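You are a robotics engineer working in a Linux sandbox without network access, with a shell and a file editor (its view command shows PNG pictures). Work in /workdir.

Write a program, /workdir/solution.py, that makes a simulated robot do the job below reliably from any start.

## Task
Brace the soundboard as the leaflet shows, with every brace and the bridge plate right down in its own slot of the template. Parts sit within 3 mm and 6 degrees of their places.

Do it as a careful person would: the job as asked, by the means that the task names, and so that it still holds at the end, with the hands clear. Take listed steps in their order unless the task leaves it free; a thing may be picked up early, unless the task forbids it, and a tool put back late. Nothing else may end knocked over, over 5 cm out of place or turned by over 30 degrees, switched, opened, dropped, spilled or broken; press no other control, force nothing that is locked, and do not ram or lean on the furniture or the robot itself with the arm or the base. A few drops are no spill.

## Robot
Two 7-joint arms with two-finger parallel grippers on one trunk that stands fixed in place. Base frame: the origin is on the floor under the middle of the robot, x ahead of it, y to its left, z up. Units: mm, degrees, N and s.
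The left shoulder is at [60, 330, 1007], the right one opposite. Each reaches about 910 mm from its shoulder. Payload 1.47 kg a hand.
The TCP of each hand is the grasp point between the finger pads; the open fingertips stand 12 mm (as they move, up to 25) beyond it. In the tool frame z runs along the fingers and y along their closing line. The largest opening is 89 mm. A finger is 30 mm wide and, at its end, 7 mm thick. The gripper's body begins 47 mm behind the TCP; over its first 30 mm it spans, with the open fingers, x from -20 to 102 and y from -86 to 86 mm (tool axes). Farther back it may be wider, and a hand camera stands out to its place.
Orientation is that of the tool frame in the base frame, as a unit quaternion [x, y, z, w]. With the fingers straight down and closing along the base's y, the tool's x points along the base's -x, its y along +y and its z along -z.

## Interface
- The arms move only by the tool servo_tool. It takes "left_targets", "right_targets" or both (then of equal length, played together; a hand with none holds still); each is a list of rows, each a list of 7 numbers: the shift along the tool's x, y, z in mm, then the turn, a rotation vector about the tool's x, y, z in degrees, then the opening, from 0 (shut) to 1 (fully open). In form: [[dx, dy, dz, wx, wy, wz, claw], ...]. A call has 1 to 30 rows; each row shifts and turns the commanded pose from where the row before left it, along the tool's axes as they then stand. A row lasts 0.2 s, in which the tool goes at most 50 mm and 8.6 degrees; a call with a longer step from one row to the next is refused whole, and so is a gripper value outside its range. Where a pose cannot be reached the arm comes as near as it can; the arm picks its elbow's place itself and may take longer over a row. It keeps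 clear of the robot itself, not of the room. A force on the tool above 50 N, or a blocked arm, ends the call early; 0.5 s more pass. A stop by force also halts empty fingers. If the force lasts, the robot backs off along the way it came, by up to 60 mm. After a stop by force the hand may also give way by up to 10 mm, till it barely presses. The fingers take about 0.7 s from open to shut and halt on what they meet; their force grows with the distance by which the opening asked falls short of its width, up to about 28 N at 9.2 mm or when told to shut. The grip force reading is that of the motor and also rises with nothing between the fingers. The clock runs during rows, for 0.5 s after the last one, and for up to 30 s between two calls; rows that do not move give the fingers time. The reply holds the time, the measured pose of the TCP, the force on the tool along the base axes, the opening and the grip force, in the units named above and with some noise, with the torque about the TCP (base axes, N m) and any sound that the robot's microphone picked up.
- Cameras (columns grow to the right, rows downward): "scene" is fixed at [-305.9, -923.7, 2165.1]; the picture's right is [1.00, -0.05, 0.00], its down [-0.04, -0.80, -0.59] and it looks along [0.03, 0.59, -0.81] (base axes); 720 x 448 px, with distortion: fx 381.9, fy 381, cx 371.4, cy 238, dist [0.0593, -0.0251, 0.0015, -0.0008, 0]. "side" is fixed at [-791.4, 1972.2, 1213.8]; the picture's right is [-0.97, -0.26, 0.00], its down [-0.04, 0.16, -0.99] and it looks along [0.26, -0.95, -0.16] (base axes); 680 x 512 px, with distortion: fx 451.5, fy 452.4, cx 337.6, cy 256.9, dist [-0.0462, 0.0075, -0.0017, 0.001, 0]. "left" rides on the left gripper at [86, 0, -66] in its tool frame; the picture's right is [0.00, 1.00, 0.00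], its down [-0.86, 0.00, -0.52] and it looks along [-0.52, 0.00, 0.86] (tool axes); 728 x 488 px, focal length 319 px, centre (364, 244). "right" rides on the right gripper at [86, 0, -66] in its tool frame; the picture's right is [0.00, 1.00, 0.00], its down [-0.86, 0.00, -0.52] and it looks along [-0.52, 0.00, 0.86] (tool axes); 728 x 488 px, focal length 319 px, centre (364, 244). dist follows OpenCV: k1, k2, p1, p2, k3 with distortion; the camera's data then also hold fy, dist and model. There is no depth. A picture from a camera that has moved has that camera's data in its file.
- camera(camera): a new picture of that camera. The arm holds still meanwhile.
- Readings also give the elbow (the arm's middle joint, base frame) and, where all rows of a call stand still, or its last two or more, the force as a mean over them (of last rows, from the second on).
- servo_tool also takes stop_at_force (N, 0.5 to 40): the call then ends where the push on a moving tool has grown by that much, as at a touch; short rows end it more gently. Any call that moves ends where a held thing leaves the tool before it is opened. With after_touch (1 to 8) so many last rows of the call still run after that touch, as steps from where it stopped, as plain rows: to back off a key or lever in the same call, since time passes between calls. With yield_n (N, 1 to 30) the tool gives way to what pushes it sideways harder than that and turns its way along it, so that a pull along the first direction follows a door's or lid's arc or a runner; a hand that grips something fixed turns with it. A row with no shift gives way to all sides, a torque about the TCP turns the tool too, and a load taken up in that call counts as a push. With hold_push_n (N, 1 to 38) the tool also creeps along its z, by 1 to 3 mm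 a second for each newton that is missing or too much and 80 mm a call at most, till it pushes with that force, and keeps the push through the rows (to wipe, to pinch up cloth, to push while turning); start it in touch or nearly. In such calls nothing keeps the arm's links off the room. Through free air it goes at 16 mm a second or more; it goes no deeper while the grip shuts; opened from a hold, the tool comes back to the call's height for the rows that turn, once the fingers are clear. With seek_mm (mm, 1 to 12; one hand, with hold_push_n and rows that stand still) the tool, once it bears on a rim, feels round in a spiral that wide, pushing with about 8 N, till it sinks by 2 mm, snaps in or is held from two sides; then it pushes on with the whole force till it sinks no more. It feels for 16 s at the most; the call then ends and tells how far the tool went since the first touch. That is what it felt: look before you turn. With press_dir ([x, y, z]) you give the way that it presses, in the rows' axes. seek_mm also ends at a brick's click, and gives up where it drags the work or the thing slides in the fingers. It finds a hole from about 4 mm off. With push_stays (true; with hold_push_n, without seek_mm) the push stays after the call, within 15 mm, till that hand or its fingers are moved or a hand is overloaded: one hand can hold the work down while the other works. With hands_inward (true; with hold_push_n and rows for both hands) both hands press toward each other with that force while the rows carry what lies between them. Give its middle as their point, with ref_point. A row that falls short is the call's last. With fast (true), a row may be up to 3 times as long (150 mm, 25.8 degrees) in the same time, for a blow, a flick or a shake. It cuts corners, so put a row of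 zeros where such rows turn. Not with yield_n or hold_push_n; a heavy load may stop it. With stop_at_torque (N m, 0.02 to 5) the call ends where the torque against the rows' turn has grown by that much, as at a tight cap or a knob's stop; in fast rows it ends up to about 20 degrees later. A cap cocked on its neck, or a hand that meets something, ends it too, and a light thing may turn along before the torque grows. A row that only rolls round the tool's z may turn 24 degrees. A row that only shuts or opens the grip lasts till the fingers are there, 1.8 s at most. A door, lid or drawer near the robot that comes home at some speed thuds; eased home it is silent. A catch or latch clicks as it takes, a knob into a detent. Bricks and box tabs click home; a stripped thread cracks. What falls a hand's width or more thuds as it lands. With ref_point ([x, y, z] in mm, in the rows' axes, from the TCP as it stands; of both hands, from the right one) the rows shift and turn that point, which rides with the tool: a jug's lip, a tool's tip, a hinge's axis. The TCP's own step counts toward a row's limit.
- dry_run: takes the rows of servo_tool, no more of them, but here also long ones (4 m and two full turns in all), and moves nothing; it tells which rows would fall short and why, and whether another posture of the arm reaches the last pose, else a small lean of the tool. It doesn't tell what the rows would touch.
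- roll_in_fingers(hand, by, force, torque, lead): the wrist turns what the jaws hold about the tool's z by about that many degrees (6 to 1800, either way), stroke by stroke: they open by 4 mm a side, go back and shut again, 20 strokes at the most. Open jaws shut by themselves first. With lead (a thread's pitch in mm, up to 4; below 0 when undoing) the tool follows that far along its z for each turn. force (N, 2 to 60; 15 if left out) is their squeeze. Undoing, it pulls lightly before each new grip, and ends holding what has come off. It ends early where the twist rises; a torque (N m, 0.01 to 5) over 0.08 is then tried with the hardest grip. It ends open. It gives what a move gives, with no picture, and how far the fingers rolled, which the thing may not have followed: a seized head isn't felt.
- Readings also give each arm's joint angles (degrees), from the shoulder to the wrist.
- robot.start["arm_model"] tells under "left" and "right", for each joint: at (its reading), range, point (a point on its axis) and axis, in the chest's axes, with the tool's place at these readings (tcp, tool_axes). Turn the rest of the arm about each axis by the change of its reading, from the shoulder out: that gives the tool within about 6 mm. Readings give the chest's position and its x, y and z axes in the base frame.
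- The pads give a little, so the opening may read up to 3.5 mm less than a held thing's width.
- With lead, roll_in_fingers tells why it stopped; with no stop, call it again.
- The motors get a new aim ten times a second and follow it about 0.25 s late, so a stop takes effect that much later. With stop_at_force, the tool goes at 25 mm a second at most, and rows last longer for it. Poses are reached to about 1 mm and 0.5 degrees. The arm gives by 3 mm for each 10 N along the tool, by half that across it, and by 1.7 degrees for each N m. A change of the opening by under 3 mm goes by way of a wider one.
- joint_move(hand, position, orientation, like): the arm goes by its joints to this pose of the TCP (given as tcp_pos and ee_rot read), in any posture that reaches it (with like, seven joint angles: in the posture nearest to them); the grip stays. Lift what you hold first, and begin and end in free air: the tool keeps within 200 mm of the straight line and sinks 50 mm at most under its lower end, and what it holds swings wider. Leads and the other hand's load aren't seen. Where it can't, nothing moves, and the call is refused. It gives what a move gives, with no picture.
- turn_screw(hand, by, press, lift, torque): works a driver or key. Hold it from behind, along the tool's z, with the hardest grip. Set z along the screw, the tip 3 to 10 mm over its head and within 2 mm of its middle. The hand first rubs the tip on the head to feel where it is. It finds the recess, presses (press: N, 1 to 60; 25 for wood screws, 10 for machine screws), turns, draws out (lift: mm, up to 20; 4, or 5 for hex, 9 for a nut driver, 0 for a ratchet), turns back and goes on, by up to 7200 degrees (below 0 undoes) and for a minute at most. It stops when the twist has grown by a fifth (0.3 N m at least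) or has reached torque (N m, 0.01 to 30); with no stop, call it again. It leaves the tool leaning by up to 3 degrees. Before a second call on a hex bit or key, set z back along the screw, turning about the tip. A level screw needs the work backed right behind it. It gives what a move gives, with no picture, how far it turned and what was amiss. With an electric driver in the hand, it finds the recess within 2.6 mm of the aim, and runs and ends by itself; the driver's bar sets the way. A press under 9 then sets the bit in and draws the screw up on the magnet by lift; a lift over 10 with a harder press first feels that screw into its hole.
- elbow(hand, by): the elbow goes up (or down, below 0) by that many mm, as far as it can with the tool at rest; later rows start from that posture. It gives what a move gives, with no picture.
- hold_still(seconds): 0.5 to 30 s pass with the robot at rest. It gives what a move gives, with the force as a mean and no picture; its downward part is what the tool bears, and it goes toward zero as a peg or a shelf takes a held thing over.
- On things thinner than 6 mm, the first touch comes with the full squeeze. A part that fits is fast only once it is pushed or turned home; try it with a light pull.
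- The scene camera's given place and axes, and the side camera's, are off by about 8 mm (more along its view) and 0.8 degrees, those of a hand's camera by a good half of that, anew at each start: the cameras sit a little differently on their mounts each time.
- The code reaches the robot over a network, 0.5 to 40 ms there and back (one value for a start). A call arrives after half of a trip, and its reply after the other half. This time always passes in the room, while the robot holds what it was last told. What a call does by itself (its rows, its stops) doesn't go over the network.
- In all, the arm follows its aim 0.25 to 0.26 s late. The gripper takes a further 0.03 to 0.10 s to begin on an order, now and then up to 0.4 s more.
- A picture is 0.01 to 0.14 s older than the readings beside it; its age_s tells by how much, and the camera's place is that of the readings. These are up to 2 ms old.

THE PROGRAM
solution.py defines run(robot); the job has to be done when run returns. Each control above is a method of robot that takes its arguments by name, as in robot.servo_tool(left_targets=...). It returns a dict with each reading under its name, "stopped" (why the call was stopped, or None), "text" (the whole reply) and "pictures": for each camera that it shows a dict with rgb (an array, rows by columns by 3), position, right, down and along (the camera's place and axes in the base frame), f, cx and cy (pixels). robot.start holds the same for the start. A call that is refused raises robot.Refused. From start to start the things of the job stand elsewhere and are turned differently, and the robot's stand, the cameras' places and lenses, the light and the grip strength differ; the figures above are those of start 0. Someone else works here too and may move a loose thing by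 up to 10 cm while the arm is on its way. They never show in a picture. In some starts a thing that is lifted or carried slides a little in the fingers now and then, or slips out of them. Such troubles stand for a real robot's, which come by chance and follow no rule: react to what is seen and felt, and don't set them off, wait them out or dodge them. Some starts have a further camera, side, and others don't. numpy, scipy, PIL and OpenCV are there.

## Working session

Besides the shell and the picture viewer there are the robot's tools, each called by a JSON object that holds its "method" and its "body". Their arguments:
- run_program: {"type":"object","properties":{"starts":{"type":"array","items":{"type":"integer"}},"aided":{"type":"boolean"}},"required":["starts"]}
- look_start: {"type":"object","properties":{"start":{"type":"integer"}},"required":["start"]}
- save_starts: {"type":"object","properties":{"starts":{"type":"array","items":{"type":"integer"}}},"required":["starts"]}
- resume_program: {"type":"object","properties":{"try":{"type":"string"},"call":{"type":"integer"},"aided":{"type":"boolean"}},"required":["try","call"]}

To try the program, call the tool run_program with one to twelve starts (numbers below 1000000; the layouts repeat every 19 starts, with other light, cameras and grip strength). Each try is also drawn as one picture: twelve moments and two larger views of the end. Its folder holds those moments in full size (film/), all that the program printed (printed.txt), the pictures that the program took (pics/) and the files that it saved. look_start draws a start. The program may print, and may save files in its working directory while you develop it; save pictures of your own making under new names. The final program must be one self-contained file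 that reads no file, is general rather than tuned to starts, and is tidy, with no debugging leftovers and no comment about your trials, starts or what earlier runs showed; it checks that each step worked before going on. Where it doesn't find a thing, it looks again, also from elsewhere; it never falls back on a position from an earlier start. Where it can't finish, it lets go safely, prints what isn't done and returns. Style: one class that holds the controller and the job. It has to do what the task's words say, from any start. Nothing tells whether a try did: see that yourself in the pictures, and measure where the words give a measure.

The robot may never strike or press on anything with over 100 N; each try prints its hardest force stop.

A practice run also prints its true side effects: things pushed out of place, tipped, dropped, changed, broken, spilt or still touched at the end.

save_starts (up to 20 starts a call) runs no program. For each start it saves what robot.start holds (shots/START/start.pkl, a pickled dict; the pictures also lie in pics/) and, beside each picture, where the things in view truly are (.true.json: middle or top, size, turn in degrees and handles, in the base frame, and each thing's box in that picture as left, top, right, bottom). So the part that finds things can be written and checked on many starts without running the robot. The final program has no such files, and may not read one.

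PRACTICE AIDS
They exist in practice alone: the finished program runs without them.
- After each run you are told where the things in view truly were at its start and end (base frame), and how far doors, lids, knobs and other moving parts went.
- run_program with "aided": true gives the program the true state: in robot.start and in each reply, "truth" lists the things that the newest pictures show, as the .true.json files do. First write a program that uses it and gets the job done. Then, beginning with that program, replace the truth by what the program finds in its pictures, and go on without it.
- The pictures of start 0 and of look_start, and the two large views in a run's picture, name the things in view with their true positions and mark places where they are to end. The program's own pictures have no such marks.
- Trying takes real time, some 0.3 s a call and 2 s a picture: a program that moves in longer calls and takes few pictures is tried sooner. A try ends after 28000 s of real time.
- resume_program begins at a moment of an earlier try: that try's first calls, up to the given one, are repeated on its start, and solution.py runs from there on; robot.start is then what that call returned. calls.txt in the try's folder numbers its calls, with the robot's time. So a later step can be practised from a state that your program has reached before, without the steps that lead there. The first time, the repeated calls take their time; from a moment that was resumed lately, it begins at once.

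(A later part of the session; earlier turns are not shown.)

View /workdir/v/call.png

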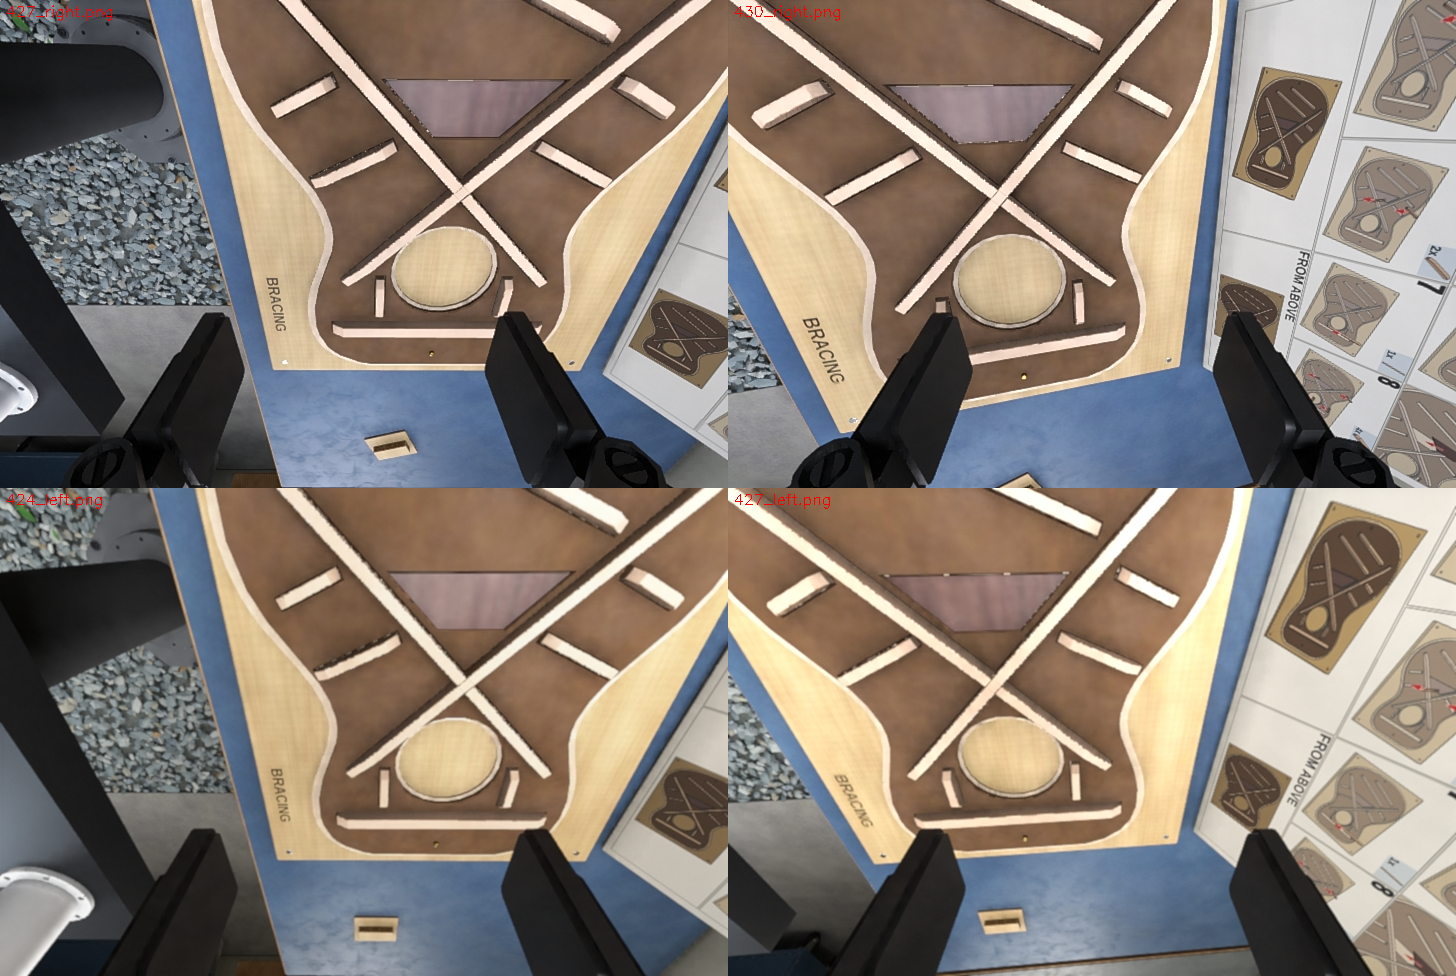

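View /workdir/v/d3012.png

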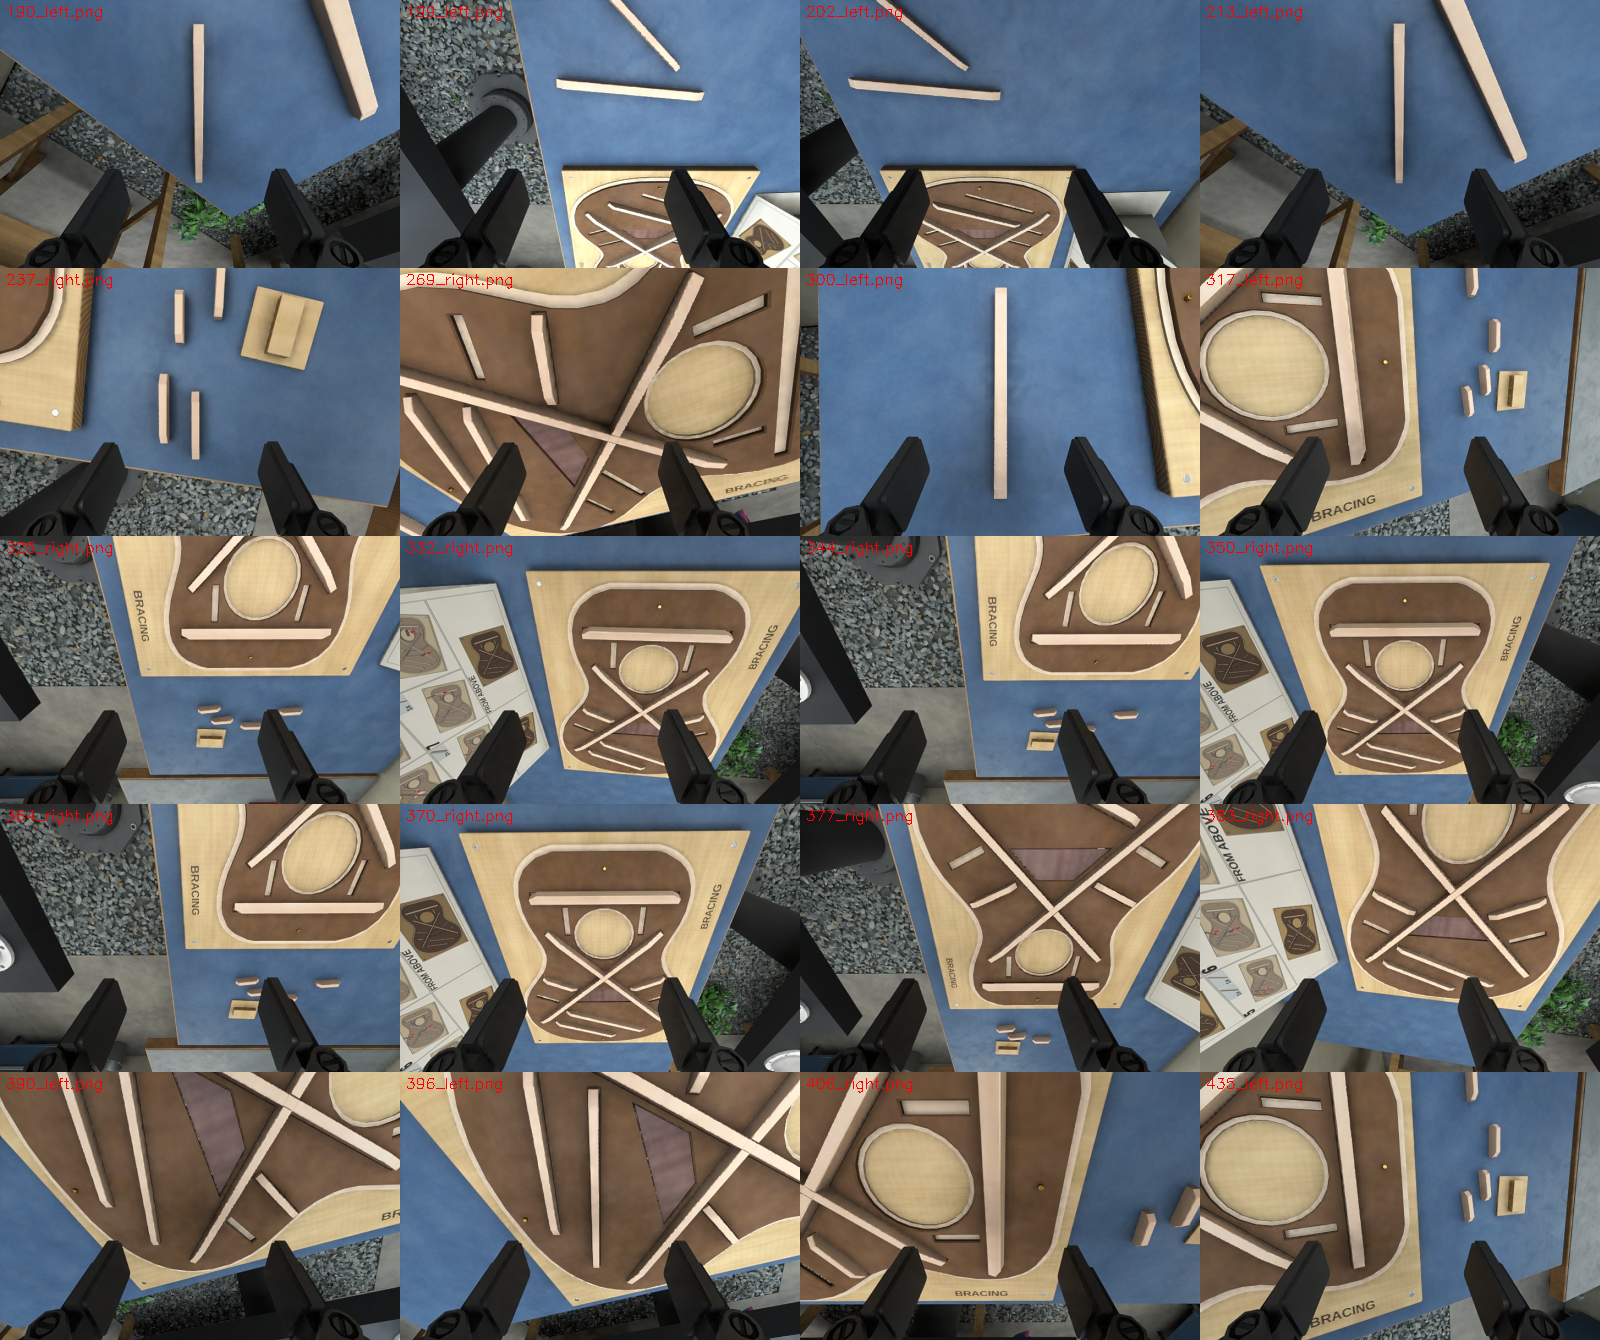

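View /workdir/v/d3017.png

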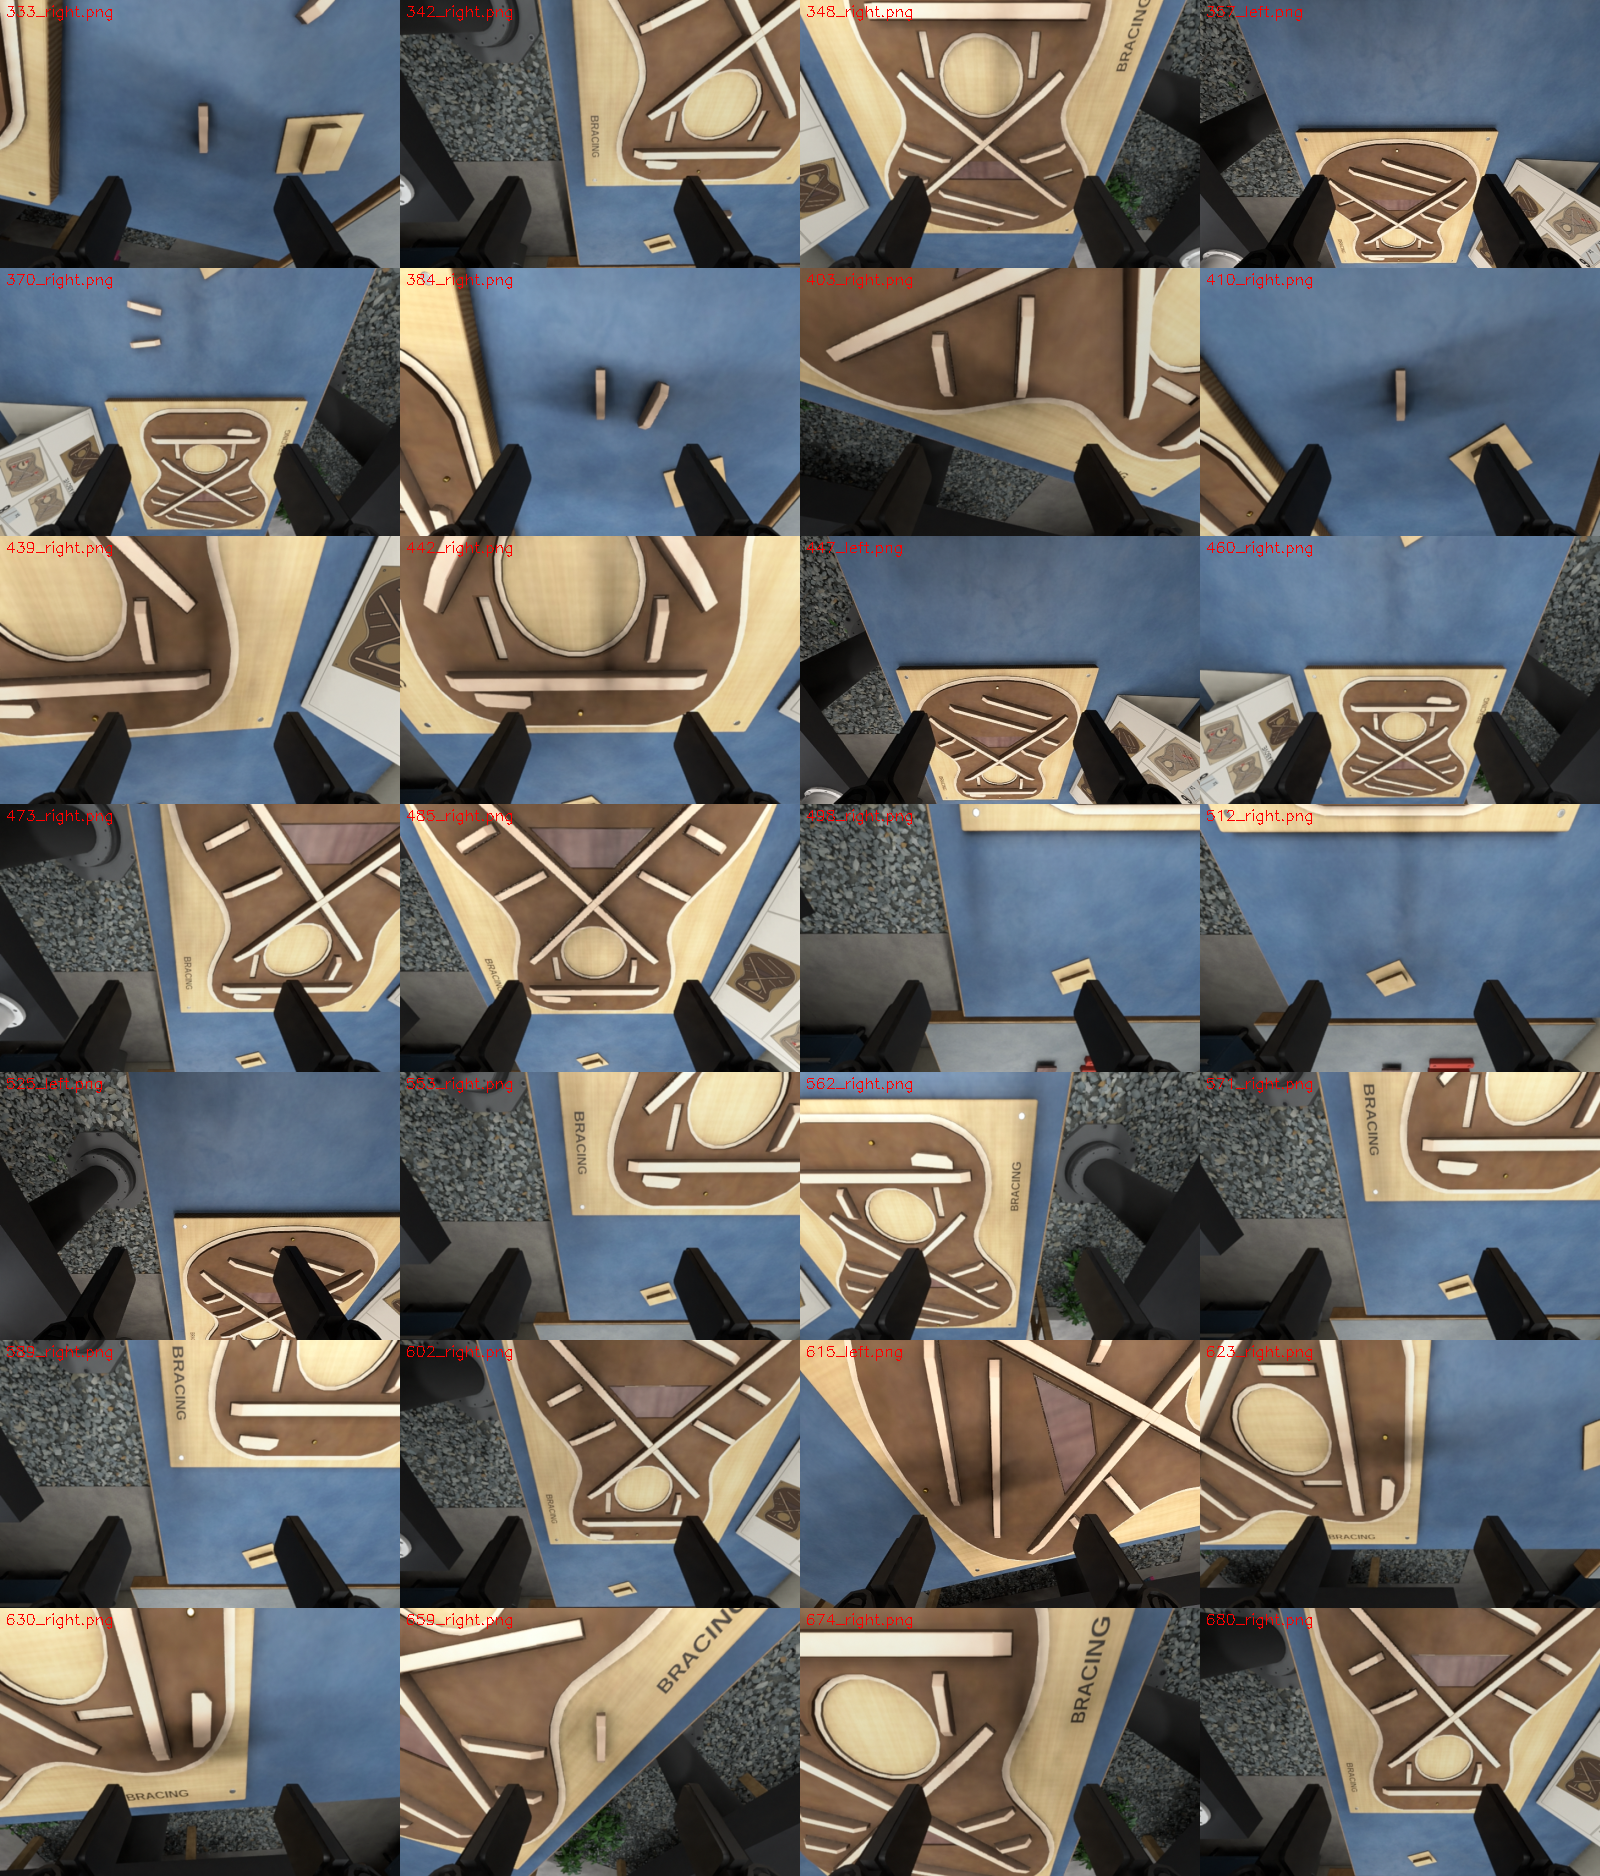

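```bash
cd /workdir; md5sum solution.py runs/035_start3000/solution.py runs/036_start905772/solution.py; grep -nE "dbg|open\(|truth|imwrite|imread|pickle" solution.py; cp solution.py final_v2.py
```

```text
e238fb3c5625d3ffba92ace6767cf524  solution.py
e238fb3c5625d3ffba92ace6767cf524  runs/035_start3000/solution.py
e238fb3c5625d3ffba92ace6767cf524  runs/036_start905772/solution.py
```

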